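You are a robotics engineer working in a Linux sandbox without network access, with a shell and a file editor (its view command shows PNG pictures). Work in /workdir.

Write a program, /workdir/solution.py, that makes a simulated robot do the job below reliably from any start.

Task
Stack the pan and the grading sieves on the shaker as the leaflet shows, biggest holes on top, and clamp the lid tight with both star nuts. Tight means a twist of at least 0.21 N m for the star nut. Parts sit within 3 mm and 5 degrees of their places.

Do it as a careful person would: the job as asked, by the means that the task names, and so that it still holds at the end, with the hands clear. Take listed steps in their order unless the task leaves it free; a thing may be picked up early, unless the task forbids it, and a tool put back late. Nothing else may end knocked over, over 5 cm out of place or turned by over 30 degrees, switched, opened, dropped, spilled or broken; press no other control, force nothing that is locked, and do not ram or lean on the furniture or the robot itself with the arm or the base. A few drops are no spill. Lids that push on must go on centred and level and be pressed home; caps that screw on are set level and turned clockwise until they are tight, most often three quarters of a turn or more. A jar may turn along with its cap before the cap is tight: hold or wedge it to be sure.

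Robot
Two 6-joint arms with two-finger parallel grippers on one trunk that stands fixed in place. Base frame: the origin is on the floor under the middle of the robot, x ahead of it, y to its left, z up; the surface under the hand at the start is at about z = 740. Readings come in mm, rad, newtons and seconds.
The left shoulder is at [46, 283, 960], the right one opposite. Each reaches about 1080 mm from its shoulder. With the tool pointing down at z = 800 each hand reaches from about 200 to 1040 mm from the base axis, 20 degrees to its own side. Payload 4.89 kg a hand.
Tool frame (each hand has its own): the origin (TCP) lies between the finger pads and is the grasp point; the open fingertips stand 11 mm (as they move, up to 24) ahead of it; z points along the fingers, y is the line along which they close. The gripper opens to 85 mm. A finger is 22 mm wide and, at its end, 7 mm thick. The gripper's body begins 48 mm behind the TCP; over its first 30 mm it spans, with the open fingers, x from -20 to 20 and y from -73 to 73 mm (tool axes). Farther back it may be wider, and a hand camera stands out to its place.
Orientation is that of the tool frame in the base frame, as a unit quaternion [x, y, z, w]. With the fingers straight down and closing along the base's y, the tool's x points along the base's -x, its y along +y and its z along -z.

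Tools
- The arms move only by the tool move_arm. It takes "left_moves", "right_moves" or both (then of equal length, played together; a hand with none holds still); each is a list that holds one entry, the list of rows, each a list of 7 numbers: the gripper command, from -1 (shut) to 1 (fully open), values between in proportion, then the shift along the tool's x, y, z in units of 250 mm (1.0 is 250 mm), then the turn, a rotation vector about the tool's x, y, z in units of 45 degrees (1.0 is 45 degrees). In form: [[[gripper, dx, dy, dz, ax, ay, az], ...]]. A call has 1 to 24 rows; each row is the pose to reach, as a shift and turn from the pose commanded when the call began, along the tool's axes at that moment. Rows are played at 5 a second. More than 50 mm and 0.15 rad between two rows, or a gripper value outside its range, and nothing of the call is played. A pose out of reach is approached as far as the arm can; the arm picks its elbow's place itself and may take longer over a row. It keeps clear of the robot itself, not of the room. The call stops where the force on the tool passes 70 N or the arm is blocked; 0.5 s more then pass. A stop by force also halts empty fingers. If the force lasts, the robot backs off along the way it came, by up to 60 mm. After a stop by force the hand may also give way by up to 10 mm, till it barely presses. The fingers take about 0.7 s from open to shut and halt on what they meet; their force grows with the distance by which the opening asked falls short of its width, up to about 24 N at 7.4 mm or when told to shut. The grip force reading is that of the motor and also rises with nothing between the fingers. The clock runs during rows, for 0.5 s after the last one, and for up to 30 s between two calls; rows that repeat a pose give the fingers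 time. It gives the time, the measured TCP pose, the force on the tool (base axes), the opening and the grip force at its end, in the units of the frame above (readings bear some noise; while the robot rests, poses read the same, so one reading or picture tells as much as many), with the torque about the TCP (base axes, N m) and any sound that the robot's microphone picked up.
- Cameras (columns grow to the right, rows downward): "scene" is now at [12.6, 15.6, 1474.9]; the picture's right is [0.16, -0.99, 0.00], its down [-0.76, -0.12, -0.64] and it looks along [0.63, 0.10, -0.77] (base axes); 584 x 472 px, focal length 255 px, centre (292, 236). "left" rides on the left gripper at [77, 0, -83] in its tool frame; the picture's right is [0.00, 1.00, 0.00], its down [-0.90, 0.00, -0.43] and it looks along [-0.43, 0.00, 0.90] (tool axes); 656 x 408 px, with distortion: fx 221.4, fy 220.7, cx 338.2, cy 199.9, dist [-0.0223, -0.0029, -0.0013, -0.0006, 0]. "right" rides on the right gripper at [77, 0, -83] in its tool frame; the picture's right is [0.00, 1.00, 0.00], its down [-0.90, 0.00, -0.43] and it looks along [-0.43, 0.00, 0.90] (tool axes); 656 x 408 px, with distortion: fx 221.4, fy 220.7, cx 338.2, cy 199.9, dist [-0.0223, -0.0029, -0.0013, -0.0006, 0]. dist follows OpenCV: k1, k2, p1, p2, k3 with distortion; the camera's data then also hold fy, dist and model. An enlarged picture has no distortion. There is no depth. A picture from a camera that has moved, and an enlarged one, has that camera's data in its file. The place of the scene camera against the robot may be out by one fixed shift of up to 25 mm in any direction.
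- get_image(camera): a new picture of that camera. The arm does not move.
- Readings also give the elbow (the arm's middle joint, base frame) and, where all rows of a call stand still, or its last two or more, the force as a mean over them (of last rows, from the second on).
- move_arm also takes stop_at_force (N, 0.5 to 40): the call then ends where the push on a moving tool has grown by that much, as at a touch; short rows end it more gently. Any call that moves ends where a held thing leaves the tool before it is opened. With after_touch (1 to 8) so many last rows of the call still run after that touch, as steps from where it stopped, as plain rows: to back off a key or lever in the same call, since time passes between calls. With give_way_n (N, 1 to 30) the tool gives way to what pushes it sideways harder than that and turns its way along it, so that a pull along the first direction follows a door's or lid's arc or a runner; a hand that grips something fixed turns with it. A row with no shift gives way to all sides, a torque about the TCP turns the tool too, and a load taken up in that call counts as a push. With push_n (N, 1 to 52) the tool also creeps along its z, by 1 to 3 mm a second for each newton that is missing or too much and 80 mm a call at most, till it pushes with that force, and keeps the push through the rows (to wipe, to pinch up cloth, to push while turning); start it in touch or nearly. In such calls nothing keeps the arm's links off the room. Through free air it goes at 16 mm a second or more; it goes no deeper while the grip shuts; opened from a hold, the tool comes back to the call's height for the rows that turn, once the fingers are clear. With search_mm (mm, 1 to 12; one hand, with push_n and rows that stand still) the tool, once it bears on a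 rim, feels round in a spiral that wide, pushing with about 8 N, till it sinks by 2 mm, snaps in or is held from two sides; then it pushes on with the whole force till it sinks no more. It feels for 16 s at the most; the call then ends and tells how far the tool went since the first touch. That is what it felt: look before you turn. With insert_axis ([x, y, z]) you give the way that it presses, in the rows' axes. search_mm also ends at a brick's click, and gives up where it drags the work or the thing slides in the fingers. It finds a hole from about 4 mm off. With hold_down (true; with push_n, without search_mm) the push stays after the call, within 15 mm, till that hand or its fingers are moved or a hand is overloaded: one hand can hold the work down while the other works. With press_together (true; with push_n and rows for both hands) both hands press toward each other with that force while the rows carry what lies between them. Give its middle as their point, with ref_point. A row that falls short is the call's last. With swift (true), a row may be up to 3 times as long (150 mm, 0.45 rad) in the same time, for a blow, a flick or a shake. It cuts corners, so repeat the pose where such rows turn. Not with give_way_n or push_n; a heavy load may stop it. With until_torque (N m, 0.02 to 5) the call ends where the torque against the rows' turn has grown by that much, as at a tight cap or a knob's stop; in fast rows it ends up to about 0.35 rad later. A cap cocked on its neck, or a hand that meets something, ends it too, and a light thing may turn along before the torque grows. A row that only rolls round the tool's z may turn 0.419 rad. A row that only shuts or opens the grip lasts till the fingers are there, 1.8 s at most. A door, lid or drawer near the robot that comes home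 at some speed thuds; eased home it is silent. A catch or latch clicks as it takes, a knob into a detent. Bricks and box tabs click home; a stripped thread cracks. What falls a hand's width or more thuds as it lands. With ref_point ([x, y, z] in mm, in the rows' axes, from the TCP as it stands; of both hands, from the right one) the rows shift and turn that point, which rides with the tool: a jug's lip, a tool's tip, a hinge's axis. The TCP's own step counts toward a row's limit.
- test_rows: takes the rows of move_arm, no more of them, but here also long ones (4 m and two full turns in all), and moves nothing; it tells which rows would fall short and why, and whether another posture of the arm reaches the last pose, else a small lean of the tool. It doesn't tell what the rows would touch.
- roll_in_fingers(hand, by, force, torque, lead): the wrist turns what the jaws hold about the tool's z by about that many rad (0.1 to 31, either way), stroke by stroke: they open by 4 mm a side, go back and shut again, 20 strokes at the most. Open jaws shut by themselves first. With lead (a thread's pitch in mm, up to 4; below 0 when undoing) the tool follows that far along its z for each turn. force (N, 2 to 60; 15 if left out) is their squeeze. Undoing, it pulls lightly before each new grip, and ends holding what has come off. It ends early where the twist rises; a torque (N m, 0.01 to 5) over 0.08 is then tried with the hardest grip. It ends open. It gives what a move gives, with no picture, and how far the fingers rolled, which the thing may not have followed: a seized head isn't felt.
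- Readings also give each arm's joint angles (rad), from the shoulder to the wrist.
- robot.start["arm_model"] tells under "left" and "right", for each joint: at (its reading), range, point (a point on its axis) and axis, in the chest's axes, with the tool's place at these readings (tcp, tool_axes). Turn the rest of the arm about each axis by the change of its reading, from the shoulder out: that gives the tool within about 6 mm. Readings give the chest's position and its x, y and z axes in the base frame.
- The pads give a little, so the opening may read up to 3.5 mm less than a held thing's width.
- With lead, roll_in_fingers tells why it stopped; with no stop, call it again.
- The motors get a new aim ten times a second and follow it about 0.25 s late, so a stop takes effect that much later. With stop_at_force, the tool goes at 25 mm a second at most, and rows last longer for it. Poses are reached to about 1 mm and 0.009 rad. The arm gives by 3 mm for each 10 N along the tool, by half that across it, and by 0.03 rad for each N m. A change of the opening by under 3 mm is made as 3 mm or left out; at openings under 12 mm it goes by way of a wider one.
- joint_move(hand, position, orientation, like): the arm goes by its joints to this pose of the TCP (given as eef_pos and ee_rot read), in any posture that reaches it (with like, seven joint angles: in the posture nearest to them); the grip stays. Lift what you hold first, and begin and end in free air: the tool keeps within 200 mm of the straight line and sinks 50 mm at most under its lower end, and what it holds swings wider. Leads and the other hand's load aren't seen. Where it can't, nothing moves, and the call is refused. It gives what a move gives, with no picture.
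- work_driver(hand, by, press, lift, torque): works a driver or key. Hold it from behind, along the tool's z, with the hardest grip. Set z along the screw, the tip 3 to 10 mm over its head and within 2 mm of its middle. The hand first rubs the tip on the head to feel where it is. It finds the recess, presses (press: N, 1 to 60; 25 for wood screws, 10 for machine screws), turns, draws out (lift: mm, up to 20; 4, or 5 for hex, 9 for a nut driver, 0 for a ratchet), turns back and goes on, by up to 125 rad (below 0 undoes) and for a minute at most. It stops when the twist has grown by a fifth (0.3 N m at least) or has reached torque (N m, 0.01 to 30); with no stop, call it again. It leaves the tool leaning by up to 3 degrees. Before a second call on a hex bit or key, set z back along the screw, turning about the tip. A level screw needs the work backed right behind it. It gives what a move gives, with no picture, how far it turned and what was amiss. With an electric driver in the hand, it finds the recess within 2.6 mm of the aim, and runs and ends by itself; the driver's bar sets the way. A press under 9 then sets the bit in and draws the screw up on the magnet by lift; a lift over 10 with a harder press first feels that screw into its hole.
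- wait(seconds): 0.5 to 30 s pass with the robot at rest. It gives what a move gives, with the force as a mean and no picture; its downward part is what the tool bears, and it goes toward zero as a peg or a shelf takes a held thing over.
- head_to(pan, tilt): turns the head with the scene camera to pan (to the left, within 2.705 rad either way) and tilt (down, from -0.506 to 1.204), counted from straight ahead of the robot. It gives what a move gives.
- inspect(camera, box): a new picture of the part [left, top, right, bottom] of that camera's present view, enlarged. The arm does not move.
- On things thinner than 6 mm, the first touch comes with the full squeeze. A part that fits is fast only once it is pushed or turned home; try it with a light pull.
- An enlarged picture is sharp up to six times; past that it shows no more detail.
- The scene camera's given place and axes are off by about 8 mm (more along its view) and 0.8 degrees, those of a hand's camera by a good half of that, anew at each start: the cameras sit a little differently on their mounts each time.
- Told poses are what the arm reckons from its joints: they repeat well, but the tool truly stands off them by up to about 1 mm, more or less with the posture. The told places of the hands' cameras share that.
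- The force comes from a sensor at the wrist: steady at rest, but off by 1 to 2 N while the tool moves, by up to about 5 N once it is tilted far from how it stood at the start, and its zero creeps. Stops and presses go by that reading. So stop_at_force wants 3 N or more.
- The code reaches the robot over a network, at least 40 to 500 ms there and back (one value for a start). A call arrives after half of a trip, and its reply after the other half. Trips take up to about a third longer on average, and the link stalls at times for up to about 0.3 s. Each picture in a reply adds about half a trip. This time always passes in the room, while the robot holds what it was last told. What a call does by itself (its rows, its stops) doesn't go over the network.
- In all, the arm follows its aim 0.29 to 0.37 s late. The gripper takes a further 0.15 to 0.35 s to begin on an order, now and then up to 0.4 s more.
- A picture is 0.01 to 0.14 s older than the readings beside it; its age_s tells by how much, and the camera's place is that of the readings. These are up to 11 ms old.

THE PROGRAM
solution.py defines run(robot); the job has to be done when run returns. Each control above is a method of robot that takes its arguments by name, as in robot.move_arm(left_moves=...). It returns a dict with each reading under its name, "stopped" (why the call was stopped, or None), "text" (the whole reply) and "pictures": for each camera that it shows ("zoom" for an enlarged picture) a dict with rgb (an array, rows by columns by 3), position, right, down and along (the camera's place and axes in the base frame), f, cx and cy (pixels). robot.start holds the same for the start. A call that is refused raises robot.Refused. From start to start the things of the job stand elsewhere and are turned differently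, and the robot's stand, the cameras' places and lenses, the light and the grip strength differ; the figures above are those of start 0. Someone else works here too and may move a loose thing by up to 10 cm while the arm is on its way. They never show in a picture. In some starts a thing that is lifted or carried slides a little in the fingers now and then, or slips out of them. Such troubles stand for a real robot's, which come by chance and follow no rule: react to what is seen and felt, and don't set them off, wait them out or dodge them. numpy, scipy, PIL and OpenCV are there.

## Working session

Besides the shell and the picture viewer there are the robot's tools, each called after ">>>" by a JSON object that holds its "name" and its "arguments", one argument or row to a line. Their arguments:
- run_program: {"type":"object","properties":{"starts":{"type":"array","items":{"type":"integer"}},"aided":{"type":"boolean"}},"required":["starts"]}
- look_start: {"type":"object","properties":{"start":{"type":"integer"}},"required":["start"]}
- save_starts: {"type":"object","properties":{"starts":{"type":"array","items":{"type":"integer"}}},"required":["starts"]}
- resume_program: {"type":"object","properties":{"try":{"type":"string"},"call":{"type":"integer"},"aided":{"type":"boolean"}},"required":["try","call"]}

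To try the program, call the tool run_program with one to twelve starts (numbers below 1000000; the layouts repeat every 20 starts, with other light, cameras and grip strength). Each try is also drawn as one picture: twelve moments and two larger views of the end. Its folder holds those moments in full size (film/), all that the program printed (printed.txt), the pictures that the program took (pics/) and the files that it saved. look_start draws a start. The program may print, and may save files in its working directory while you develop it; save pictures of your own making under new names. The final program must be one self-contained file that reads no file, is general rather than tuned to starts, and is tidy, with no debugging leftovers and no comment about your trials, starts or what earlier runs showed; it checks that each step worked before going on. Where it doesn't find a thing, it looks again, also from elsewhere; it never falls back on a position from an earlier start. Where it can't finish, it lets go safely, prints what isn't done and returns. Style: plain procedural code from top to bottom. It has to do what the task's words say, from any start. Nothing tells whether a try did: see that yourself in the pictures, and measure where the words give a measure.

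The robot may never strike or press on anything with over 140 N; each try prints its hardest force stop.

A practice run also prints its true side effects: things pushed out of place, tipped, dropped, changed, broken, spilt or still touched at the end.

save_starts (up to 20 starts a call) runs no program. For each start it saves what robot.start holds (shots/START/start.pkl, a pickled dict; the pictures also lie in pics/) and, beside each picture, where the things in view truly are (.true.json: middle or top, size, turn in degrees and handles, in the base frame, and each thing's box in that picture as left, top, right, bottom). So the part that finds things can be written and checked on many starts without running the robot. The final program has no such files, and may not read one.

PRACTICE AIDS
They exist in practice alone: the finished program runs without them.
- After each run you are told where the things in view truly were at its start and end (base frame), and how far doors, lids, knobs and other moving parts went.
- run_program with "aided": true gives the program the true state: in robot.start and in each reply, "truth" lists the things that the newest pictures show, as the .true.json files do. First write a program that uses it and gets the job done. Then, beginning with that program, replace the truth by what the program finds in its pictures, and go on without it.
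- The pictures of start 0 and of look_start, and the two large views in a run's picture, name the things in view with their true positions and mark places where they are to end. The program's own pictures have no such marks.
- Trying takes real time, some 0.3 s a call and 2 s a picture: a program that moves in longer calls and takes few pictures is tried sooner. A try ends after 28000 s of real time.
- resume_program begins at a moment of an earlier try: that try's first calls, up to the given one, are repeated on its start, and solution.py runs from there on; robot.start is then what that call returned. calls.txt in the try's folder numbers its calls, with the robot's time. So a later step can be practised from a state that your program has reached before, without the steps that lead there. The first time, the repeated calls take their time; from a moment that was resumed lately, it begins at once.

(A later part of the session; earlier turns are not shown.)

```bash
cd /workdir; cat src/10_head.py src/20_geom.py src/30_vision.py
```

```text
"""Stack the pan and the sieves on the shaker, put the lid on and clamp it with both star nuts.

Lengths are in mm, angles in rad, poses are 4 x 4 matrices. A part's own frame lies at the
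middle of its underside with z up. The shaker's frame lies on its deck at the middle of the
seat ring, with the posts on its y axis and x pointing away from the robot.
"""
import cv2
import numpy as np
from scipy import ndimage
from scipy.optimize import least_squares
from scipy.sparse.csgraph import dijkstra
from scipy.spatial.transform import Rotation

DEG = np.pi / 180

# The leaflet's order from the bottom up: the pan, then holes of 5.6, 6.0, 6.3, 6.7 and 7.1 mm.
STACK = ("pan", "blue sieve", "green sieve", "yellow sieve", "red sieve", "black sieve", "lid")
NUTS = ("first nut", "second nut")
POSTS = {"left post": 1, "right post": -1}

# Sizes of the things.
TABLE_Z = 740.0
DECK_HEIGHT, DECK_HALF = 44.0, (67.0, 92.0)
SEAT_RADII, SEAT_HEIGHT = (49.1, 56.1), 6.0
POST_Y, POST_HEIGHT, POST_RADIUS, POST_TIP_RADIUS = 70.0, 201.0, 4.0, 3.0
RIM_RADII, SIEVE_HEIGHT, STACK_STEP = (48.65, 51.6), 34.0, 28.0
LEDGE_RADII, LEDGE_HEIGHT = (43.5, 49.0), 8.0
BAR_HALF, BAR_TOP, HOLE_RADIUS, LID_RADIUS, DISC_TOP = (85.0, 14.0), 17.0, 4.75, 52.0, 9.0
NUT_HEIGHT, NUT_LEAD_IN, THREAD_PITCH = 20.0, 8.0, 1.25

# How each part is handled.
#   blocks   cover it: (half length, half width, rounding, top)
#   grip     the TCP's place in it, which repeats `spins` times round its axis
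#   opening  of the fingers around it;  widths  the range that they read when they hold it
#   engages  how far over its seat it first meets what it goes on
#   slides   how far it may shift and turn in the fingers, along and about the tool's axes
SIEVE = {"blocks": ((0, 0, 52, 34),), "grip": (0, 50, 35), "spins": 24, "opening": 26, "widths": (1.5, 9),
         "engages": 6, "slides": (3, 0, 4, 0.02, 0.12, 0)}
LID = {"blocks": ((0, 0, 52, 9), (85, 14, 0, 17), (0, 0, 12, 41)), "grip": (0, 0, 35), "spins": 2,
       "opening": 46, "widths": (20, 33), "engages": 24, "slides": (3, 0.5, 3, 0.03, 0.1, 0.05)}
NUT = {"blocks": ((0, 0, 16, 20),), "grip": (0, 0, 27), "spins": 24, "opening": 44, "widths": (23, 35),
       "engages": NUT_LEAD_IN, "slides": (3, 0.5, 3, 0.03, 0.1, 0.3)}
PARTS = {**dict.fromkeys(STACK, SIEVE), "lid": LID, **dict.fromkeys(NUTS, NUT)}

# Where a part is tried, counted from its seat, while it catches on the way in.
AIMS = ((0, 0), (1.1, 0), (-1.1, 0), (0, 1.1), (0, -1.1), (0, 0), (1.5, 1.5), (-1.5, -1.5), (1.5, -1.5), (-1.5, 1.5))

# Twists of a nut in N m: it has met the lid, what the task asks, what it is tightened to.
SNUG, TIGHT, TIGHTEN_TO = 0.12, 0.21, 0.32

# Sizes of the arms.
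ARMS, OTHER = {"left": 1, "right": -1}, {"left": "right", "right": "left"}
SHOULDER = (60.0, 420.0, 960.0)
UPPER_ARM, FOREARM, WRIST_LINK, WRIST_OFFSET, HAND_LENGTH = 425.0, 392.0, 100.0, 134.0, 242.0
ROLL_LIMIT = 168 * DEG
ROW_SHIFT, ROW_TURN, ROW_ROLL = 46.0, 0.135, 0.41
MARGIN = 20.0


# ---------------------------------------------------------------- poses

def pose(shift=(0, 0, 0), turn=(0, 0, 0)):
    """Pose, or stack of poses, from a shift and a rotation vector."""
    shift, turn = np.broadcast_arrays(np.array(shift, float), np.array(turn, float))
    matrix = np.zeros(shift.shape[:-1] + (4, 4))
    matrix[..., :3, :3] = Rotation.from_rotvec(turn.reshape(-1, 3).copy()).as_matrix().reshape(turn.shape + (3,))
    matrix[..., :3, 3] = shift
    matrix[..., 3, 3] = 1
    return matrix


def placed(frame, points):
    """Points (N x 3) of a frame, or of each of a stack of frames, in the base frame."""
    return np.asarray(points, float) @ np.swapaxes(frame[..., :3, :3], -1, -2) + frame[..., None, :3, 3]


def relative(frame, other):
    return np.linalg.inv(frame) @ other


def raised(frame, height):
    return pose((0, 0, height)) @ frame


def spun(frame, angle):
    return frame @ pose(turn=np.multiply.outer(angle, (0, 0, 1)))


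def tilt_of(frame):
    return np.arccos(np.clip(frame[..., 2, 2], -1, 1))


def wrapped(angle):
    return (angle + np.pi) % (2 * np.pi) - np.pi


def length(vectors):
    return np.linalg.norm(vectors, axis=-1)


def unit(vectors):
    return vectors / np.maximum(length(vectors), 1e-9)[..., None]


def lean_to(up):
    """The level rotation vector that leans the base's z to the unit vector up."""
    return unit(np.cross((0, 0, 1), up)) * np.arccos(np.clip(up[..., 2:], -1, 1))


def yaw_of(frame):
    """The turn about z that is left of a pose once its lean is taken out."""
    return np.arctan2(frame[..., 1, 0] - frame[..., 0, 1], frame[..., 0, 0] + frame[..., 1, 1])


# ---------------------------------------------------------------- pictures

def told_camera(picture):
    axes = np.column_stack([picture["right"], picture["down"], picture["along"]])
    return pose(picture["position"], Rotation.from_matrix(axes).as_rotvec())


def make_view(picture, camera):
    return {"rgb": np.ascontiguousarray(picture["rgb"], np.uint8), "camera": camera,
            "focal": np.array([picture["f"], picture.get("fy", picture["f"])]),
            "centre": np.array([picture["cx"], picture["cy"]]) - 0.5,
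            "dist": picture.get("dist"), "edges": {}}


def project(view, points):
    """Pixels of points in the base frame; far outside the picture for points out of sight."""
    local = (points - view["camera"][:3, 3]) @ view["camera"][:3, :3]
    flat = local[..., :2] / np.maximum(local[..., 2:], 1e-3)
    if view["dist"] is not None:
        k1, k2, p1, p2, k3 = view["dist"]
        x, y = flat[..., 0], flat[..., 1]
        r2 = x * x + y * y
        gain = 1 + r2 * (k1 + r2 * (k2 + r2 * k3))
        bent = np.stack([x * gain + 2 * p1 * x * y + p2 * (r2 + 2 * x * x),
                         y * gain + 2 * p2 * x * y + p1 * (r2 + 2 * y * y)], -1)
        flat = np.where(r2[..., None] < 5, bent, flat)
    return flat * view["focal"] + view["centre"]


def in_picture(view, pixels, border=0):
    size = np.array(view["rgb"].shape[1::-1]) - 1
    return ((pixels >= border) & (pixels <= size - border)).all(-1)


def sample(image, pixels):
    grid = np.clip(pixels, -9, 9999).astype(np.float32).reshape(-1, pixels.shape[-2], 2)
    values = cv2.remap(image, grid, None, cv2.INTER_LINEAR)
    return values.reshape(pixels.shape[:-1] + image.shape[2:])


def pixels_per_mm(view, point):
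    return view["focal"][0] / max((point - view["camera"][:3, 3]) @ view["camera"][:3, 2], 20)


def behind_hand(view, points):
    """Which of the points the fingers or the gripper's body hide from the hand's camera."""
    hidden = np.zeros(points.shape[:-1], bool)
    if "tool" not in view:
        return hidden
    local = (points - view["tool"][:3, 3]) @ view["tool"][:3, :3]
    eye = relative(view["tool"], view["camera"])[:3, 3]
    for x, tips in ((19, -12), (12, 25), (0, 25), (-12, 25)):
        share = (eye[0] - x) / np.maximum(eye[0] - local[..., 0], 1e-6)
        crossing = eye + share[..., None] * (local - eye)
        outward, z = np.abs(crossing[..., 1]) - view["width"] / 2, crossing[..., 2]
        finger = (z < tips) & (outward > -1) & (outward < 9 + 0.55 * (25 - z))
        hidden |= (share < 1) & (finger | (z < -49))
    return hidden


def edge_field(view, blur):
    """Per pixel: the colour gradient's doubled direction, faded out where it is weak, and its size."""
    if blur not in view["edges"]:
        smooth = cv2.GaussianBlur(np.sqrt(view["rgb"].astype(np.float32) + 8), (0, 0), blur)
        gx, gy = cv2.Sobel(smooth, -1, 1, 0), cv2.Sobel(smooth, -1, 0, 1)
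        xx, yy, xy = (gx * gx).sum(2), (gy * gy).sum(2), (gx * gy).sum(2)
        size = np.sqrt(xx + yy) + 1e-6
        fade = 1 / (size * (size + 2.5 * np.median(size)))
        view["edges"][blur] = np.dstack([(xx - yy) * fade, 2 * xy * fade, size])
    return view["edges"][blur]


def edge_match(field, normals):
    """From -1 to 1: how well sampled edges run across the given normals."""
    nx, ny = normals[..., 0], normals[..., 1]
    return field[..., 0] * (nx * nx - ny * ny) + field[..., 1] * 2 * nx * ny


# ---------------------------------------------------------------- outlines and their fit
# An outline is an array N x 2 x 3: points on a part's edges, each with a near neighbour.

def circle(radius, z, count, middle=(0, 0), lobes=0.0):
    angle = np.linspace(0, 2 * np.pi, count, endpoint=False)[:, None] + (0, 0.002)
    radius = radius * (1 + lobes * np.cos(6 * angle))
    return np.stack([middle[0] + radius * np.cos(angle), middle[1] + radius * np.sin(angle),
                     np.full_like(angle, z)], -1)


def rectangle(half, z, spacing):
    corners = np.array([(x * half[0], y * half[1], z) for x, y in ((1, 1), (-1, 1), (-1, -1), (1, -1))])
    sides = []
    for first, last in zip(corners, np.roll(corners, -1, 0)):
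        share = np.linspace(0.07, 0.93, max(12, int(length(last - first) / spacing)))[:, None] + (0, 0.001)
        sides.append(first + share[..., None] * (last - first))
    return np.concatenate(sides)


def outline_of(name, eye):
    """The edges of a thing that show from the point eye, given in the thing's frame."""
    if name == "shaker":
        rings = [circle(radius, SEAT_HEIGHT, 120) for radius in SEAT_RADII]
        for ring, outward in zip(rings, (-1, 1)):
            wall_shows = outward * ((eye[:2] - ring[:, 0, :2]) * ring[:, 0, :2]).sum(1) > 0
            ring[wall_shows, :, 2] = 0
        return np.concatenate(rings)
    if name == "post":
        across = POST_RADIUS * unit(np.array([-eye[1], eye[0], 0]))
        axis = (np.linspace(-22, -4, 14)[:, None] + (0, 0.01))[..., None] * (0, 0, 1)
        return np.concatenate([circle(POST_TIP_RADIUS, 0, 48), axis + across, axis - across])
    if name == "lid":
        disc = circle(LID_RADIUS, DISC_TOP, 70)
        holes = [circle(HOLE_RADIUS, BAR_TOP, 30, (x, 0)) for x in (POST_Y, -POST_Y)]
        return np.concatenate([rectangle(BAR_HALF, BAR_TOP, 4), disc[np.abs(disc[:, 0, 1]) > 20]] + holes)
    if name in NUTS:
        return np.concatenate([circle(13.55, NUT_HEIGHT, 132, lobes=0.07),
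                               circle(3.97, NUT_HEIGHT, 66, lobes=0.07)])
    rim = [circle(RIM_RADII[0], SIEVE_HEIGHT - 0.5, 110), circle(RIM_RADII[1], SIEVE_HEIGHT, 110)]
    ledge = np.concatenate([circle(radius, LEDGE_HEIGHT, 110) for radius in LEDGE_RADII])
    at_rim = ledge[:, 0] + (eye - ledge[:, 0]) * (SIEVE_HEIGHT - LEDGE_HEIGHT) / max(eye[2] - LEDGE_HEIGHT, 1)
    shoulder = circle(RIM_RADII[1], SEAT_HEIGHT, 110)
    facing = ((eye[:2] - shoulder[:, 0, :2]) * unit(shoulder[:, 0, :2])).sum(1)
    return np.concatenate(rim + [ledge[length(at_rim[:, :2]) < RIM_RADII[0] - 2], shoulder[facing > 0.08 * eye[2]]])


def drawn(view, outline, frame):
    """Pixels and unit normals of an outline at a pose, or at each of a stack of poses."""
    pixels = project(view, placed(frame, outline[:, 0]))
    along = unit(project(view, placed(frame, outline[:, 1])) - pixels)
    return pixels, along[..., ::-1] * (1, -1)


def unhidden(view, outline, frame):
    points = placed(frame, outline[:, 0])
    return outline[in_picture(view, project(view, points), 4) & ~behind_hand(view, points)]


def nearest_edges(view, pixels, normals, reach):
    """The best edge within reach pixels along each normal, and which points have one."""
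    steps = np.linspace(-reach, reach, int(8 * reach) + 1)
    field = sample(edge_field(view, 1.2), pixels[:, None] + steps[:, None] * normals[:, None])
    match = edge_match(field, normals[:, None])
    size = ndimage.gaussian_filter1d(field[..., 2], 2, axis=1, mode="nearest")
    peak = (size == ndimage.maximum_filter1d(size, 3, axis=1)) & (match > 0.3)
    peak[:, [0, -1]] = False
    best = (peak * match * np.exp(-(steps / reach) ** 2)).argmax(1)
    return pixels + steps[best, None] * normals, peak.any(1)


def search_outline(view, outline, frames_at, spread, blurs):
    """Evolve a crowd of parameter sets, from blurred edges to sharp ones; gives the best set."""
    rng = np.random.default_rng(0)
    crowd = rng.normal(size=(4000, 6)) * spread * rng.uniform(0.1, 1.3, (4000, 1))
    for blur in np.repeat(blurs, 4):
        pixels, normals = drawn(view, outline, frames_at(crowd))
        score = edge_match(sample(edge_field(view, blur), pixels), normals).mean(1)
        score -= 0.003 * ((crowd / spread) ** 2).sum(1)
        elite = crowd[np.argsort(-score)[:40]]
        a, b, c = elite[rng.integers(40, size=(3, 500))]
        children = a + (b - c) * rng.uniform(0, 0.8, (500, 1)) + rng.normal(size=(500, 6)) * spread * 0.02
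        crowd = np.vstack([elite, children])
    return elite[0]


def fit_thing(view, name, guess, spread, pivot=None):
    """Pose of a thing near a guess, and the share of its outline that lies on edges.

    spread tells how far it may have shifted along and turned about the axes of pivot.
    """
    outline = outline_of(name, relative(guess, view["camera"])[:3, 3])
    pivot = guess if pivot is None else pivot
    spread, rest = np.maximum(spread, 1e-3), relative(pivot, guess)

    def frames_at(x):
        return pivot @ pose(x[..., :3], x[..., 3:]) @ rest

    shown = unhidden(view, outline, guess)
    if len(shown) < 0.3 * len(outline):
        return guess, 0.0
    coarse = min(0.06 * length(outline[:, 0, :2]).max(), 1.2) * pixels_per_mm(view, guess[:3, 3])
    x = search_outline(view, shown, frames_at, spread, np.geomspace(max(coarse, 1.5), 1.5, 4).round(1))
    shown = unhidden(view, outline, frames_at(x))
    if len(shown) < 0.3 * len(outline):
        return guess, 0.0
    for reach in (4, 3, 2.5):
        pixels, normals = drawn(view, shown, frames_at(x))
        edges, found = nearest_edges(view, pixels, normals, reach)

        def misfit(x):
            gaps = ((project(view, placed(frames_at(x), shown[:, 0])) - edges) * normals).sum(1)
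            return np.concatenate([gaps[found], 1.5 * x / spread])

        x = least_squares(misfit, x, x_scale=spread, loss="soft_l1", f_scale=0.6).x
    return frames_at(x), (np.abs(misfit(x)[:-6]) < 1.3).sum() / len(shown)


def line_of_sight(view, frame):
    """A pose at the frame's origin whose z points to the camera."""
    return pose(frame[:3, 3], lean_to(unit(view["camera"][:3, 3] - frame[:3, 3])))
```

```bash
cd /workdir; cat src/35_spot.py src/40_room.py src/50_move.py
```

```text
# ---------------------------------------------------------------- spotting things by colour
# A look is a set of rings around a thing's axis: (colour, height, from radius, to radius, weight).
# A weight below zero counts against the colour; "edge" stands for edges that run along the ring.

LOOKS = {
    "shaker": (("dim", 47, 50, 55, 1), ("edge", 47, 46, 59, 1), ("grey", 47, 0, 42, 1),
               ("dim", 47, 0, 42, -2), ("grey", 47, 61, 66, 2), ("dim", 47, 61, 66, -1)),
    "pan": (("edge", 34, 48, 54, 1.5), ("grey", 12, 0, 30, 1), ("black", 12, 0, 45, -3),
            ("black", 28, 48, 52, -1.5), ("coloured", 34, 36, 62, -8), ("wood", 12, 68, 80, 0.5)),
    "lid": (("grey", 22, 26, 42, 1), ("black", 34, 0, 9, 1), ("black", 22, 30, 60, -3),
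            ("edge", 9, 49, 55, 0.5), ("wood", 22, 68, 80, 0.7)),
    "black sieve": (("black", 22, 48, 52, 1.5), ("edge", 34, 48, 54, 0.5), ("wood", 22, 70, 80, 0.7)),
    **dict.fromkeys(NUTS, (("black", 13, 0, 12, 1), ("dim", 13, 10, 15, 2), ("black", 13, 23, 32, -4),
                           ("edge", 13, 13, 19, 1), ("coloured", 13, 0, 30, -2), ("wood", 13, 23, 40, 0.2))),
    **{colour + " sieve": ((colour, 22, 48, 52, 1), (colour, 22, 0, 22, -1), (colour, 22, 72, 80, -1))
       for colour in ("blue", "green", "yellow", "red")}}


def ramp(values, low, high):
    return np.clip((values - low) / (high - low), 0, 1)


def colours_of(view):
    """Maps from 0 to 1 for each colour, judged against the wood of the table in the same picture."""
    if "colours" not in view:
        logs = np.log(cv2.GaussianBlur(view["rgb"].astype(np.float32), (0, 0), 0.6) + 10)
        a, b = logs[..., 0] - logs[..., 1], logs[..., 1] - logs[..., 2]
        woody = (np.abs(a - 0.27) < 0.17) & (np.abs(b - 0.52) < 0.25) & (logs[..., 0] > 4.6)
        wood = np.median(logs[woody], 0) if woody.mean() > 0.05 else np.log(np.float32([185, 145, 90]))
        a, b = a - wood[0] + wood[1], b - wood[1] + wood[2]
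        maps = {"blue": ramp(a, -0.3, -0.5) * ramp(b, -0.55, -0.75),
                "green": ramp(a, -0.35, -0.55) * ramp(b, -0.35, -0.15),
                "yellow": ramp(b - 1.3 * a, 0.2, 0.55) * ramp(a, -0.35, -0.2),
                "red": ramp(a, 0.45, 0.75)}
        maps["coloured"] = np.clip(sum(maps.values()), 0, 1)
        maps["black"] = ramp(logs.max(2) - wood[0], -0.6, -1.1) * (1 - maps["coloured"])
        maps["dim"] = ramp(logs.max(2) - wood[0], 0.0, -0.5)
        rest = 1 - maps["coloured"] - maps["black"]
        maps["grey"] = rest * ramp(a + b, -0.18, -0.36)
        maps["wood"] = rest - maps["grey"]
        view["colours"] = maps
    return view["colours"]


def spot(view, name, middle, reach):
    """Likely places of a thing within reach of middle and level with it: (score, place), best first."""
    steps = np.arange(-reach - 81, reach + 82, 3.0)
    grid = np.stack(np.broadcast_arrays(middle[0] + steps[:, None], middle[1] + steps, middle[2]), -1)
    down, across = np.mgrid[-81:82:3, -81:82:3].astype(np.float32)
    radius, doubled = np.hypot(down, across), 2 * np.arctan2(down, across)
    shown = (in_picture(view, project(view, grid)) & ~behind_hand(view, grid)).astype(np.float32)
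    score = (np.hypot(steps[:, None], steps) < reach).astype(np.float32)
    pixels = {height: project(view, grid + (0, 0, height)) for height in {ring[1] for ring in LOOKS[name]}}
    for colour, height, inner, outer, weight in LOOKS[name]:
        ring = ((radius >= inner) & (radius <= outer)).astype(np.float32)
        ring /= ring.sum()
        if colour == "edge":
            field = edge_field({"rgb": sample(view["rgb"], pixels[height]), "edges": {}}, 0.7)
            share = (cv2.filter2D(field[..., 0] * shown, -1, ring * np.cos(doubled))
                     + cv2.filter2D(field[..., 1] * shown, -1, ring * np.sin(doubled))) / 0.7
        else:
            share = cv2.filter2D(sample(colours_of(view)[colour], pixels[height]) * shown, -1, ring)
        share = np.clip(share / np.maximum(cv2.filter2D(shown, -1, ring), 0.6), 0.05, 1)
        score *= (share if weight > 0 else 1.05 - share) ** abs(weight)
    score = 0.8 * score + 0.2 * cv2.GaussianBlur(score, (0, 0), 2)
    peaks = (score == ndimage.maximum_filter(score, 17 if name in NUTS else 45)) & (score > 0.1)
    order = np.argsort(-score[peaks])[:8]
    return list(zip(score[peaks][order], grid[peaks][order]))


# ---------------------------------------------------------------- the arms and the room around them
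# A station is a tool pose as six numbers: its place, its lean about x and y, and its yaw.

DOWN = pose(turn=(0, np.pi, 0))


def shoulder_of(arm):
    return np.multiply(SHOULDER, (1, ARMS[arm], 1))


def posture(arm, tools):
    """The arm's joints for tool poses, its heading, its wrist's roll and the reach that it has to spare."""
    shoulder = shoulder_of(arm)
    wrist = tools[..., :3, 3] - HAND_LENGTH * tools[..., :3, 2]
    out = (wrist - shoulder)[..., :2]
    heading = (np.arctan2(out[..., 1], out[..., 0])
               + ARMS[arm] * np.arcsin(np.minimum(WRIST_OFFSET / length(out), 1)))
    across = np.stack([-np.sin(heading), np.cos(heading), 0 * heading], -1)
    link = unit(np.cross(tools[..., :3, 2], across))
    knuckle = wrist - WRIST_LINK * link
    cuff = knuckle + ARMS[arm] * WRIST_OFFSET * across
    span, along = length(cuff - shoulder)[..., None], unit(cuff - shoulder)
    foot = (UPPER_ARM ** 2 - FOREARM ** 2 + span ** 2) / (2 * span)
    elbow = shoulder + foot * along + np.sqrt(np.maximum(UPPER_ARM ** 2 - foot ** 2, 0)) * np.cross(along, across)
    roll = np.arctan2((link * tools[..., :3, 1]).sum(-1), -(link * tools[..., :3, 0]).sum(-1))
    spare = np.minimum(UPPER_ARM + FOREARM - 2 - span[..., 0], length(out) - 270)
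    return {"joints": (wrist, knuckle, cuff, elbow), "heading": heading, "roll": roll,
            "spare": np.minimum(spare, 200 * (ROLL_LIMIT - np.abs(roll)))}


def station_of(arm, tools):
    upright, heading = tools @ DOWN, posture(arm, tools)["heading"]
    yaw = heading + wrapped(yaw_of(upright) - heading)
    return np.concatenate([tools[..., :3, 3], lean_to(upright[..., :3, 2])[..., :2], yaw[..., None]], -1)


def tools_at(stations):
    return spun(pose(stations[..., :3], stations[..., 3:] * (1, 1, 0)), stations[..., 5]) @ DOWN


def rows_between(first, last):
    return np.maximum(length((last - first)[..., :3]) / ROW_SHIFT, length((last - first)[..., 3:]) / ROW_TURN)


def tool_of(job, arm):
    now = job["now"]
    return pose(now[arm + "_eef_pos"], Rotation.from_quat(now[arm + "_ee_rot"]).as_rotvec())


def parking(arm):
    return tools_at(np.array([390, 480 * ARMS[arm], 1060, 0, 0, 0.0]))


def post_tip(shaker, post):
    return shaker @ pose((0, POSTS[post] * POST_Y, POST_HEIGHT))


def arm_balls(arm, tools, width, held=None):
    """Middles and radii of balls that cover the arm, the hand and what it holds."""
    finger = ((6.5, 3.5, 18, 7), (-6.5, 3.5, 18, 7), (0, 4, 5, 12), (0, 8, -12, 17), (0, 12, -42, 24))
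    fingers = [(x, side * (width / 2 + out), z, radius) for side in (1, -1) for x, out, z, radius in finger]
    hand = np.array(fingers + [(0, 0, z, 43) for z in (-85, -115, -145, -175, -205)]
                    + [(77, 0, -88, 24), (60, 0, -125, 26)])
    wrist, knuckle, cuff, elbow = posture(arm, tools)["joints"]
    links = [wrist + share * (knuckle - wrist) for share in (0, 0.4, 0.8, 1.2)]
    links += [knuckle + share * (cuff - knuckle) for share in (0.3, 0.6, 0.9, 1.2)]
    links += [cuff + share * (elbow - cuff) for share in np.linspace(0.1, 1, 9)]
    middles = [placed(tools, hand[:, :3]), np.stack(links, -2)]
    radii = [hand[:, 3], np.full(len(links), 45)]
    if held:
        for half_x, half_y, rounding, _ in PARTS[held["name"]]["blocks"]:
            edge = rectangle((half_x, half_y), DISC_TOP, 20)[::2] if half_x else circle(rounding, 0, 16)
            middles.append(placed(tools @ held["pose"], edge[:, 0]))
            radii.append(np.zeros(len(edge)))
    return np.concatenate(middles, -2), np.concatenate(radii)


def obstacles(job):
    """Blocks by name, with the frame they stand in.

    The leaflet and the tins stand at the back: a slope shuts that off, as far as the part to fetch allows.
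    """
    shaker = job["shaker"]
    foot, head = np.maximum(shaker[0, 3] + (185, 275), job["fetching at"] + 75)
    back = pose((foot, 0, shaker[2, 3] - DECK_HEIGHT), (0, np.arctan2(head - foot, 270), 0))
    found = {"table": (shaker, [(2000, 2000, 0, -DECK_HEIGHT)]),
             "back": (back @ pose((1000, 0, 0)), [(1000, 2000, 0, 3000)]),
             "deck": (shaker, [(*DECK_HALF, 0, 0), (58, 116, 0, 8 - DECK_HEIGHT), (0, 0, 56, SEAT_HEIGHT)])}
    found.update({post: (post_tip(shaker, post), [(0, 0, POST_RADIUS, 0)]) for post in POSTS})
    found.update({name: (frame, PARTS[name]["blocks"]) for name, frame in job["things"].items()})
    return found


def block_gaps(job, points, without=None, floor=0):
    """Distance of points from the nearest obstacle that stands higher than floor."""
    gaps = np.full(points.shape[:-1], np.inf)
    for name, (frame, blocks) in obstacles(job).items():
        blocks = [block for block in blocks if name != without and frame[2, 3] + block[3] > floor]
        if blocks:
            x, y, z = np.moveaxis((points - frame[:3, 3]) @ frame[:3, :3], -1, 0)
            for half_x, half_y, rounding, top in blocks:
                beside = corner_gap(np.abs(x) - half_x, np.abs(y) - half_y) - rounding
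                gaps = np.minimum(gaps, corner_gap(beside, z - top))
    return gaps


def corner_gap(a, b):
    return np.hypot(np.maximum(a, 0), np.maximum(b, 0)) + np.minimum(np.maximum(a, b), 0)


def clearance(job, arm, tools, width, held=None, without=None, floor=0):
    """For each tool pose the arm's distance from anything else; far below zero where it cannot reach."""
    middles, radii = arm_balls(arm, tools, width, held)
    others, their_radii = arm_balls(OTHER[arm], parking(OTHER[arm]), 85)
    squares = (middles ** 2).sum(-1)[..., None] + (others ** 2).sum(-1) - 2 * middles @ others.T
    apart = (np.sqrt(np.abs(squares)) - their_radii).min(-1) - MARGIN
    gaps = (np.minimum(block_gaps(job, middles, without, floor), apart) - radii).min(-1)
    return np.where(posture(arm, tools)["spare"] >= 0, gaps, -999)


def route(job, arm, goal, width):
    """Stations of a short clear way from where the tool is to a goal pose, or None."""
    held, rng = job[arm]["held"], np.random.default_rng(0)
    ends = station_of(arm, np.stack([tool_of(job, arm), goal]))
    end_gaps = clearance(job, arm, tools_at(ends), width, held)
    if end_gaps[1] < 0:
        return None

    def clear(stations):
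        eased = np.maximum(end_gaps, -30) - 3 + 2 * rows_between(stations[:, None], ends)
        return clearance(job, arm, tools_at(stations), width, held) >= np.minimum(eased.min(1), MARGIN)

    between = ends[0] + np.linspace(0, 1, 4)[:, None] * (ends[1] - ends[0])
    detours = np.array([(-back, 0, up, 0, 0, 0) for back in (0, 70, 160, 280) for up in (0, 30, 110, 200)])
    scattered = ends[0] + rng.uniform(0, 1, (160, 1)) * (ends[1] - ends[0])
    scattered += rng.normal(size=(160, 6)) * (130, 150, 0, 0.1, 0.1, 0.6) + (-60, 0, 0, 0, 0, 0)
    scattered[:, 2] += rng.exponential(60, 160)
    nodes = np.vstack([(between[:, None] + detours[1:]).reshape(-1, 6), scattered])
    nodes = np.vstack([ends, nodes[clear(nodes)]])
    costs = rows_between(nodes[:, None], nodes) + 0.004 * length(nodes[:, None, :3] - nodes[:, :3]) + 2
    checked = np.zeros(costs.shape, bool)
    for _ in range(1500):
        totals, before = dijkstra(costs, indices=1, return_predecessors=True)
        if np.isinf(totals[0]):
            break
        way = [0]
        while way[-1] != 1:
            way.append(before[way[-1]])
        for a, b in zip(way, way[1:]):
            count = int(5 * rows_between(nodes[a], nodes[b])) + 3
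            if not checked[a, b] and not clear(np.linspace(nodes[a], nodes[b], count)[1:-1]).all():
                costs[a, b] = costs[b, a] = np.inf
            checked[a, b] = checked[b, a] = True
        if np.isfinite(costs[way[:-1], way[1:]]).all():
            return nodes[way]
    return None


# ---------------------------------------------------------------- moving

def send(job, arm, steps, widths, **options):
    """One call with steps from the commanded pose; tells whether it ran to its end."""
    turns = Rotation.from_matrix(steps[:, :3, :3]).as_rotvec()
    grips = np.broadcast_to(widths, len(steps)) / 42.5 - 1
    return send_rows(job, arm, np.column_stack([grips, steps[:, :3, 3] / 250, turns / (45 * DEG)]), **options)


def send_rows(job, arm, rows, **options):
    job["now"] = job["robot"].move_arm(**{arm + "_moves": [rows.tolist()]}, **options)
    job[arm].update(width=(rows[-1, 0] + 1) * 42.5, parked=False)
    return not job["now"]["stopped"]


def follow(job, arm, stations, width=None, step=ROW_SHIFT, **options):
    """Go through stations in straight lines, resting at each; tells whether nothing stopped the arm."""
    width = job[arm]["width"] if width is None else width
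    rows = []
    for first, last in zip(stations, stations[1:]):
        count = int(max(rows_between(first, last), length((last - first)[:3]) / step)) + 1
        rows += [*np.linspace(first, last, count + 1)[1:], last]
    for batch in np.array_split(np.array(rows + rows[-1:]), len(rows) // 24 + 1):
        if not send(job, arm, relative(tool_of(job, arm), tools_at(batch)), width, **options):
            return False
    return True


def straight(job, arm, goal, **options):
    return follow(job, arm, station_of(arm, np.stack([tool_of(job, arm), goal])), **options)


def set_fingers(job, arm, width):
    send(job, arm, pose(np.zeros((3, 3))), width)


def go_round(job, arm, goal, width=None):
    """Bring the tool to a pose by a clear way; tells whether it arrived."""
    stations = route(job, arm, goal, job["now"][arm + "_width"] if width is None else width)
    if stations is None or not follow(job, arm, stations, width):
        return False
    return length(relative(tool_of(job, arm), goal)[:3, 3]) < 8


def park(job, arm):
    if not job[arm]["parked"]:
        if not (go_round(job, arm, parking(arm)) or go_round(job, arm, parking(arm))):
            raise RuntimeError(f"the {arm} arm cannot get out of the way")
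        job[arm]["parked"] = True


def travel(job, arm, goal, width=None):
    """The arms work one at a time: the other one is parked first."""
    park(job, OTHER[arm])
    return go_round(job, arm, goal, width)
```

```bash
cd /workdir; cat src/60_look.py src/70_handle.py
```

```text
# ---------------------------------------------------------------- looking

def take_picture(job, camera, lens, points=None, border=0):
    """A camera's whole picture, or its part around some points enlarged, with a border in mm."""
    if points is not None:
        pixels, size = project(lens, points), np.array(lens["rgb"].shape[1::-1])
        pad = border * pixels_per_mm(lens, points.mean(0))
        low, high = np.clip(pixels.min(0) - pad, 0, size), np.clip(pixels.max(0) + pad, 0, size)
        if (high - low).min() > 20:
            return job["robot"].inspect(camera=camera, box=[*low.tolist(), *high.tolist()])["pictures"]["zoom"]
    return job["robot"].get_image(camera=camera)["pictures"][camera]


def scene_view(job, points=None, border=0):
    picture = take_picture(job, "scene", job["scene"], points, border)
    return make_view(picture, pose(job["scene shift"]) @ told_camera(picture))


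def hand_view(job, arm, points=None, border=0):
    hand = job[arm]
    lens = dict(hand["lens"], camera=tool_of(job, arm) @ hand["mount"] @ hand["correction"])
    picture = take_picture(job, arm, lens, points, border)
    told = pose(-hand["bias"]) @ told_camera(picture)
    return dict(make_view(picture, told @ hand["correction"]), told=told,
                tool=told @ np.linalg.inv(hand["mount"]), width=job["now"][arm + "_width"])


def close_up(job, arm, name, frame, border=12):
    """An enlarged view of a thing that lies at about this pose."""
    return hand_view(job, arm, placed(frame, outline_of(name, np.array([1.0, 0, 200]))[:, 0]), border)


def go_to_see(job, arm, target, distance, lean, yaw):
    """Point a hand's camera at a target, leaning in from the arm's side, and more so if need be."""
    out = unit((target - shoulder_of(arm)) * (1, 1, 0))
    eye = job[arm]["mount"][:3, 3]
    for more in range(0, 40, 6):
        turn = np.cross(out, (0, 0, 1)) * (lean + more) * DEG
        tool = (spun(pose(target, turn), np.arctan2(out[1], out[0]) + yaw * DEG) @ DOWN
                @ pose(-eye - distance * np.array([-0.2, 0, 0.98])))
        if clearance(job, arm, tool, 30) > 1.5 * MARGIN and posture(arm, tool)["spare"] > 10:
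            return travel(job, arm, tool, 30)
    return False


# ---------------------------------------------------------------- the shaker and the cameras' mounts
# Views of the seat ring: distance, lean and yaw in degrees, and whether to picture the table too.

RING_VIEWS = ((400, 20, 0, False), (220, 45, -30, False), (260, 30, -100, False),
              (350, -5, -30, True), (260, 30, 70, False), (360, 0, 150, True))


def find_shaker(job):
    """Rough place of the shaker from the head's camera, which is turned about if it does not show."""
    pan, tilt = job["now"]["head pan, tilt"]
    for turn in (0, 0.5, -0.5):
        if turn:
            job["now"] = job["robot"].head_to(pan=pan + turn, tilt=tilt)
            job["scene"] = scene_view(job)
        spots = spot(job["scene"], "shaker", (700, 0, TABLE_Z), 600)
        if spots and spots[0][0] > 0.15:
            job["shaker"] = pose(spots[0][1] + (0, 0, DECK_HEIGHT))
            return
    raise RuntimeError("the shaker is not in sight")


def ring_edges(job, view):
    """Points on the seat ring with their edges and normals in a view, or None if it does not show."""
    spots = spot(view, "shaker", job["shaker"][:3, 3] - (0, 0, DECK_HEIGHT), 66)
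    if not spots:
        return None
    guess = pose(spots[0][1] + (0, 0, DECK_HEIGHT))
    ring, quality = fit_thing(view, "shaker", guess, (2, 2, 10, 0.015, 0.015, 0.01), line_of_sight(view, guess))
    if quality < 0.55:
        return None
    shown = unhidden(view, outline_of("shaker", relative(ring, view["camera"])[:3, 3]), ring)
    pixels, normals = drawn(view, shown, ring)
    edges, found = nearest_edges(view, pixels, normals, 2.5)
    return {"view": view, "ring": ring, "points": shown[found, 0], "edges": edges[found], "normals": normals[found]}


def deck_yaw(views, middle):
    """The turn at which the deck's four sides lie best on edges of the views."""
    sides = np.stack([rectangle(np.add(DECK_HALF, more), -1, 100) for more in np.arange(-3, 3.1, 0.25)])
    best = 0.0
    for reach, count, blur in ((90 * DEG, 121, 3.0), (2 * DEG, 81, 1.5)):
        yaws, score = best + np.linspace(-reach, reach, count), 0
        for view in views:
            pixels, normals = drawn(view, sides.reshape(-1, 2, 3), spun(pose(middle), yaws))
            field = sample(edge_field(view, blur), pixels)
            match = edge_match(field, normals) * np.sqrt(field[..., 2])
            score += match.reshape(count, len(sides), 4, -1).mean(3).max(1).sum(1)
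        best = yaws[score.argmax()]
    return best


def calibrate(job, arm):
    """Find how the hand's camera sits and where the shaker stands, from views of the seat ring."""
    hand, sights, overviews = job[arm], [], []
    for distance, lean, yaw, overview in RING_VIEWS:
        if go_to_see(job, arm, job["shaker"][:3, 3], distance, lean, ARMS[arm] * yaw):
            sight = ring_edges(job, close_up(job, arm, "shaker", job["shaker"], 35 if sights else 60))
            if sight:
                sights.append(dict(sight, tool=tool_of(job, arm)))
                job["shaker"][:2, 3] = sight["ring"][:2, 3]
            if overview:
                overviews.append(hand_view(job, arm))
    if len(sights) < 3:
        raise RuntimeError(f"the {arm} hand cannot see the shaker's seat")

    tools, told = np.stack([s["tool"] for s in sights]), np.stack([s["view"]["told"] for s in sights])

    def told_misfit(x):
        gaps = placed(tools, [x[:3]])[:, 0] + x[3:] - told[:, :3, 3]
        return np.concatenate([gaps.ravel(), 0.15 * x[3:]])

    eye, hand["bias"] = least_squares(told_misfit, np.zeros(6)).x.reshape(2, 3)
    hand["mount"] = pose(eye, Rotation.from_matrix(relative(tools, told)[:, :3, :3]).mean().as_rotvec())

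    def ring_misfit(x):
        gaps = [x[:3] * 0.1, x[3:6] * 60]
        for sight in sights:
            view = sight["view"]
            view["camera"] = pose(-hand["bias"]) @ view["told"] @ pose(x[:3], x[3:6])
            across = ((project(view, sight["points"] + x[6:]) - sight["edges"]) * sight["normals"]).sum(1)
            gaps.append(across / pixels_per_mm(view, x[6:]))
        return np.concatenate(gaps)

    x = least_squares(ring_misfit, np.concatenate([np.zeros(6), job["shaker"][:3, 3]]),
                      x_scale=np.repeat((1, 0.003, 1), 3), loss="soft_l1", f_scale=0.5).x
    hand["correction"] = pose(x[:3], x[3:6])
    hand["shaker"] = spun(pose(x[6:]), deck_yaw([sight["view"] for sight in sights], x[6:]))
    job["shaker"] = hand["shaker"].copy()
    for view in overviews:
        view["camera"] = pose(-hand["bias"]) @ view["told"] @ hand["correction"]
    return overviews


# ---------------------------------------------------------------- finding the parts

def table_under(job, place):
    return np.array([place[0], place[1], job["shaker"][2, 3] - DECK_HEIGHT])


def assign(job, sightings, least):
    """Give each thing the best of its sightings (score, name, place) that is free; gives their names.

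    Big things choose before the nuts, and things that lie where they lay before those that do not.
    """
    things = job["things"]

    def rank(sighting):
        score, name, place = sighting
        stays = name in things and length(place - things[name][:3, 3]) < 25
        return score + 0.3 * stays + 2 * (name not in NUTS)

    open_names = {name for _, name, _ in sightings}
    taken = {name: frame[:3, 3] for name, frame in things.items()
             if name not in open_names and name not in job["done"]}
    seen = []
    for score, name, place in sorted(sightings, key=rank, reverse=True):
        crowded = any(length((place - at)[:2]) < (28 if other in NUTS else 55) for other, at in taken.items())
        mistaken = any(length((place - at)[:2]) < 25 for kind, at in job["mistakes"] if kind is LOOKS[name])
        if score > least and name not in seen and not crowded and not mistaken:
            frame = things.get(name, pose())
            things[name] = spun(pose(place), yaw_of(frame))
            taken[name] = place
            seen.append(name)
    for name in open_names.intersection(things).difference(seen):
        if any(length(things[name][:3, 3] - taken[other]) < 25 for other in seen):
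            del things[name]
    return seen


def sightings_in(job, views, names, middle, reach):
    return [(score * (1.2 if "tool" in view else 1), name, place) for view in views for name in names
            for score, place in spot(view, name, middle, reach)
            if name in NUTS or np.abs(relative(job["shaker"], pose(place))[:2, 3]).max() > 80]


def scene_views(job):
    """Enlarged views of the table to the left and to the right of the shaker, with both arms parked."""
    for arm in ARMS:
        park(job, arm)
    middle = table_under(job, job["shaker"][:3, 3])
    return [scene_view(job, middle[None] + (-80, side * 250, 0), 330) for side in (1, -1)]


def survey(job):
    """Locate the shaker with both hands and note where the parts lie."""
    find_shaker(job)
    rough = job["shaker"][:3, 3].copy()
    scenes = scene_views(job)
    overviews = calibrate(job, "left") + calibrate(job, "right")
    job["scene shift"] = (job["shaker"][:3, 3] - rough) * (1, 1, 0)
    for view in scenes + [job["scene"]]:
        view["camera"] = pose(job["scene shift"]) @ view["camera"]
    middle = table_under(job, job["shaker"][:3, 3] - (40, 0, 0))
    assign(job, sightings_in(job, scenes, PARTS, middle, 540) + sightings_in(job, overviews, PARTS, middle, 330), 0.3)
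    job["first places"] = np.array([frame[:3, 3] for frame in job["things"].values()] + [middle])


def search(job, name):
    """Look for a missing thing with the head, then with each hand from over the table."""
    job["things"].pop(name, None)
    middle = table_under(job, job["shaker"][:3, 3])
    sightings = sightings_in(job, scene_views(job), [name], middle, 600)
    for ahead, aside in ((60, 120), (0, 330), (-220, 150)):
        for arm, side in ARMS.items():
            if assign(job, sightings, 0.42):
                return
            target = middle + (ahead, side * aside, 0)
            if go_to_see(job, arm, target, 400, 0, side * 140):
                sightings += sightings_in(job, [hand_view(job, arm)], [name], target, 360)
    if not assign(job, sightings, 0.15):
        raise RuntimeError(f"the {name} cannot be found")


def fit_lying(view, name, guess):
    """Pose of a thing that was spotted at guess: level if that fits, else at any height and lean."""
    if name == "lid":
        turned = spun(guess, np.arange(0, 180, 2) * DEG)
        pixels, normals = drawn(view, rectangle(BAR_HALF, BAR_TOP, 4), turned)
        guess = turned[edge_match(sample(edge_field(view, 5), pixels), normals).mean(1).argmax()]
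    spin = 0.3 if name in NUTS else 0.06
    level = fit_thing(view, name, guess, (3, 3, 0.7, 0.005, 0.005, spin))
    if level[1] > 0.7:
        return level
    free = fit_thing(view, name, guess, (6, 6, 20, 0.25, 0.25, spin), line_of_sight(view, raised(guess, 20)))
    return free if free[1] > level[1] + 0.12 else level


def locate(job, arm, name):
    """Look closely for a thing and its neighbours around its last place; tells whether it is there."""
    things = job["things"]
    last = things[name][:3, 3]
    view, sightings = hand_view(job, arm), []
    for other, frame in things.items():
        at = frame[:3, 3]
        if other not in job["done"] and length(at - last) < 220:
            sightings += [(score, other, place) for score, place in spot(view, other, at, 135)]
    if name not in assign(job, [s for s in sightings if s[0] > 0.4 or s[1] == name], 0.15):
        return False
    frame, quality = fit_lying(close_up(job, arm, name, things[name], 45 if name == "lid" else 15), name, things[name])
    if quality > 0.45:
        things[name] = frame
    return quality > 0.45 or length(things[name][:3, 3] - last) > 30


# ---------------------------------------------------------------- picking and placing

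def seats_of(job, arm, name):
    """The poses in which a part may be put on."""
    shaker, turns = job[arm]["shaker"], np.pi / 2 + np.linspace(0, 2 * np.pi, PARTS[name]["spins"], endpoint=False)
    if name in STACK:
        return spun(raised(shaker, STACK_STEP * STACK.index(name)), turns)
    taken = [np.sign(relative(shaker, job["things"][nut])[1, 3]) for nut in NUTS if nut in job["done"]]
    return np.concatenate([spun(raised(post_tip(shaker, post), -NUT_LEAD_IN), turns)
                           for post, side in POSTS.items() if side not in taken])


def way_in(job, name, seats):
    """A part comes in level from the shaker's front, since the posts stand close on both sides."""
    over = raised(seats, PARTS[name]["engages"] + (22 if PARTS[name] is SIEVE else 14))
    return pose(-job["shaker"][:3, 0] * (60 if name in NUTS else 125)) @ over, over


def strain(job, arm, tools, name, bottom):
    """Cost of handling a part whose underside is at bottom: it grows near obstacles and at full stretch."""
    gaps = clearance(job, arm, tools, PARTS[name]["opening"], without=name, floor=bottom + 10)
    cost = 200 * ramp(gaps, 5, 0) + 70 * ramp(gaps, 15, 0) ** 2 + 25 * ramp(gaps, 35, 0)
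    return np.where(gaps > 0, cost + 35 * ramp(posture(arm, tools)["spare"], 60, 0) ** 2, np.inf)


def best_seat(job, arm, name, in_hand, start):
    """The seat that is easiest to reach with a part held so, and its cost, for each station in start."""
    seats = seats_of(job, arm, name)
    tools = np.stack([*np.linspace(*way_in(job, name, seats), 8), seats]) @ np.linalg.inv(in_hand)
    costs = strain(job, arm, tools, name, seats[0, 2, 3]).max(0)
    if name in NUTS:
        costs[(tilt_of(tools[0] @ DOWN) > 10 * DEG) | (np.abs(posture(arm, tools[-1])["roll"]) > 155 * DEG)] = np.inf
    costs = costs + rows_between(start[..., None, :], station_of(arm, tools[0]))
    return seats[costs.argmin(-1)], costs.min(-1)


def best_grasp(job, name):
    """Cost, arm and tool pose of the best way to take a thing: upright and fit for its seat if that can be."""
    part, frame = PARTS[name], job["things"][name]
    turned = spun(frame, np.linspace(0, 2 * np.pi, part["spins"], endpoint=False))
    choices = [(np.inf, None, None)]
    for lean in np.array([0, 8, -8, 15, -15, 23, -23, 32, -32, 42, -42]) * DEG:
        for flip in (0, np.pi) if part is SIEVE else (0,):
            pads = spun(pose(np.add(part["grip"], (0, 0, 9 * np.sin(abs(lean)) - 16))), flip) @ DOWN
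            grip = pads @ pose(turn=(0, lean, 0)) @ pose((0, 0, -16))
            tools = turned @ grip
            for arm in ARMS:
                cost = strain(job, arm, np.stack([tools, raised(tools, 35), raised(tools, 70)]), name, frame[2, 3]).max(0)
                if np.isfinite(cost).any():
                    stations = station_of(arm, tools)
                    cost += np.minimum(best_seat(job, arm, name, np.linalg.inv(grip), stations)[1], 350)
                    cost += rows_between(station_of(arm, raised(tool_of(job, arm), -70)), stations) * 1.2
                    cost += (40 + 60 * abs(lean)) * (lean != 0) + 12 * job[arm]["parked"]
                    cost += sum(150 * (rows_between(station_of(arm, miss), stations) < 1.2) for miss in job["misses"])
                    choices.append((cost.min(), arm, tools[cost.argmin()]))
        if min(choice[0] for choice in choices) < 90:
            break
    return min(choices, key=lambda choice: choice[0])


def holds(job, arm):
    low, high = PARTS[job[arm]["held"]["name"]]["widths"]
    return low < job["now"][arm + "_width"] < high and "left the tool" not in (job["now"]["stopped"] or "")


def let_go(job, arm, rise=50):
    """Open the fingers, note where the part was left and draw the hand off it."""
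    held, tool = job[arm]["held"], tool_of(job, arm)
    part = PARTS[held["name"]]
    job["things"][held["name"]], job[arm]["held"] = tool @ held["pose"], None
    set_fingers(job, arm, part["opening"] - 4)
    draw_up(job, arm, rise)


def draw_up(job, arm, rise):
    """Raise the tool; at the end of its reach it leans toward the shoulder as it goes."""
    tool = raised(tool_of(job, arm), rise)
    straight(job, arm, within_reach(arm, tool))


def within_reach(arm, tool):
    """The tool pose, leaned toward the arm's shoulder as far as it takes to reach it."""
    axis = unit(np.cross(tool[:3, 3] - shoulder_of(arm), (0, 0, 1)))
    leaned = pose(tool[:3, 3], np.outer(np.arange(30) * DEG, axis)) @ pose(-tool[:3, 3]) @ tool
    return leaned[(posture(arm, leaned)["spare"] > 3).argmax()]


def pick(job, name):
    """Take a thing up, looking again until it lies where the hand is; gives the arm that holds it."""
    for _ in range(12):
        if name not in job["things"]:
            search(job, name)
        last = job["things"][name][:3, 3]
        job["fetching at"] = last[0]
        _, arm, grasp = best_grasp(job, name)
        if arm is None or not travel(job, arm, raised(grasp, 70), PARTS[name]["opening"]):
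            del job["things"][name]
        elif not locate(job, arm, name):
            job["mistakes"].append((LOOKS[name], last))
            del job["things"][name]
        else:
            _, best_arm, grasp = best_grasp(job, name)
            if best_arm == arm:
                off = station_of(arm, raised(grasp, 70)) - station_of(arm, tool_of(job, arm))
                if length(off[:3]) < 30 and length(off[3:]) < 35 * DEG:
                    if take(job, arm, name, grasp):
                        return arm
                    job["misses"].append(grasp)
    raise RuntimeError(f"no hand can take the {name} where it lies")


def take(job, arm, name, grasp):
    """Go down gently around a thing, shut the fingers and lift it; tells whether it came along."""
    if not (straight(job, arm, raised(grasp, 38 if name == "lid" else 30))
            and straight(job, arm, grasp, step=5, stop_at_force=5)):
        if length(relative(tool_of(job, arm), grasp)[:3, 3]) > 4:
            straight(job, arm, raised(grasp, 70))
            return False
    set_fingers(job, arm, 0)
    job[arm]["held"] = {"name": name, "pose": relative(grasp, job["things"].pop(name))}
    if not holds(job, arm):
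        let_go(job, arm, 70)
        return False
    straight(job, arm, raised(grasp, 70), step=20)
    return True


def check_hold(job, arm):
    """Measure how the part sits in the fingers now; tells whether it is still there."""
    held = job[arm]["held"]
    if not holds(job, arm):
        return False
    view = close_up(job, arm, held["name"], tool_of(job, arm) @ held["pose"])
    fits = []
    for scale in (1, 2.5):
        spread = np.multiply(PARTS[held["name"]]["slides"], scale)
        fits.append(fit_thing(view, held["name"], view["tool"] @ held["pose"], spread, view["tool"] @ pose((0, 0, 15))))
        if fits[-1][1] > 0.65:
            break
    frame, quality = max(fits, key=lambda fit: fit[1])
    if quality > 0.4:
        held["pose"] = relative(view["tool"], frame)
    return quality > 0.4


def tool_for(job, arm, frame):
    """The tool pose that brings the held part to a pose."""
    return frame @ np.linalg.inv(job[arm]["held"]["pose"])


def height_over(job, arm, frame):
    return (tool_of(job, arm) @ job[arm]["held"]["pose"])[2, 3] - frame[2, 3]


def set_aside(job, arm):
    """Put the held part down on a free spot among the parts' first places that both hands reach."""
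    held, first = job[arm]["held"], job["first places"]
    part = PARTS[held["name"]]
    spots = (first[:, None] + np.linspace(0, 0.5, 4)[:, None, None, None] * (first - first[:, None])).reshape(-1, 3)
    spots[:, 2] = job[arm]["shaker"][2, 3] - DECK_HEIGHT
    room = block_gaps(job, spots, floor=spots[0, 2] + 5) - max(block[0] + block[2] for block in part["blocks"])
    far = np.max([length((spots - shoulder_of(side))[:, :2]) for side in ARMS], 0)
    merit = (np.minimum(room, 70) - 0.5 * np.maximum(far - 780, 0) - 0.03 * length(spots - tool_of(job, arm)[:3, 3])
             - 0.2 * np.maximum(spots[:, 0] - job["shaker"][0, 3] + 120, 0))
    for index in [index for index in np.argsort(-merit) if room[index] > 15][:40]:
        tools = tool_for(job, arm, spun(pose(spots[index]), np.arange(24) * 15 * DEG))
        cost = strain(job, arm, np.stack([tools, raised(tools, 70)]), held["name"], spots[index, 2]).max(0)
        cost += rows_between(station_of(arm, tool_of(job, arm)), station_of(arm, tools))
        if np.isfinite(cost.min()):
            frame = tools[cost.argmin()] @ held["pose"]
            if travel(job, arm, tool_for(job, arm, raised(frame, 70))):
                check_hold(job, arm)
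                if straight(job, arm, tool_for(job, arm, raised(frame, 15))):
                    straight(job, arm, tool_for(job, arm, raised(frame, -2)), step=3, stop_at_force=4)
                let_go(job, arm, 70)
                return
        if not holds(job, arm):
            return
    raise RuntimeError(f"there is no free spot for the {held['name']}")


def aim_at_post(job, arm, seat):
    """A nut's seat, moved to where the camera now sees the post's tip."""
    tip = raised(seat, NUT_LEAD_IN)
    found, quality = fit_thing(close_up(job, arm, "post", tip, 16), "post", tip, (0.8, 0.8, 0, 0, 0, 0))
    return raised(found, -NUT_LEAD_IN) if quality > 0.6 and length((found - tip)[:3, 3]) < 2.5 else seat


def lower_in(job, arm, name, seat):
    """Lower the held part into its seat; tells whether it went home.

    Pressing on a part that catches would rock the stack, so it is lifted and tried a little to one side.
    """
    over = way_in(job, name, seat)[1]
    if not (straight(job, arm, tool_for(job, arm, over), step=30) and check_hold(job, arm)):
        return False
    for tries, (x, y) in enumerate(AIMS):
        aim = pose((x, y, 0)) @ seat
        ready = raised(aim, PARTS[name]["engages"] + 4)
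        if not straight(job, arm, tool_for(job, arm, ready), step=5, stop_at_force=5):
            break
        straight(job, arm, tool_for(job, arm, raised(aim, -1)), step=1.2, stop_at_force=3)
        check_hold(job, arm)
        if not holds(job, arm):
            return False
        if height_over(job, arm, seat) < 1.8 + 0.12 * tries:
            return True
        straight(job, arm, raised(tool_of(job, arm), -height_over(job, arm, ready)), step=5)
    straight(job, arm, raised(tool_of(job, arm), -height_over(job, arm, over)), step=10)
    return False


def put_down(job, arm):
    """Set the held part aside, or find where it fell if it has slipped out."""
    name = job[arm]["held"]["name"]
    if holds(job, arm):
        set_aside(job, arm)
    if job[arm]["held"]:
        let_go(job, arm, 60)
        job["things"][name] = pose(table_under(job, job["things"][name][:3, 3]))
        if not locate(job, arm, name):
            search(job, name)


def bring_in(job, name):
    """Fetch a part and lower it in; gives the arm and the seat in which it holds the part, or None for that."""
    arm = pick(job, name)
    seat, cost = best_seat(job, arm, name, job[arm]["held"]["pose"], station_of(arm, tool_of(job, arm)))
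    if (np.isfinite(cost) and holds(job, arm)
            and travel(job, arm, tool_for(job, arm, way_in(job, name, seat)[0])) and check_hold(job, arm)):
        if name in NUTS:
            seat = aim_at_post(job, arm, seat)
        if lower_in(job, arm, name, seat):
            return arm, seat
    put_down(job, arm)
    return arm, None
```

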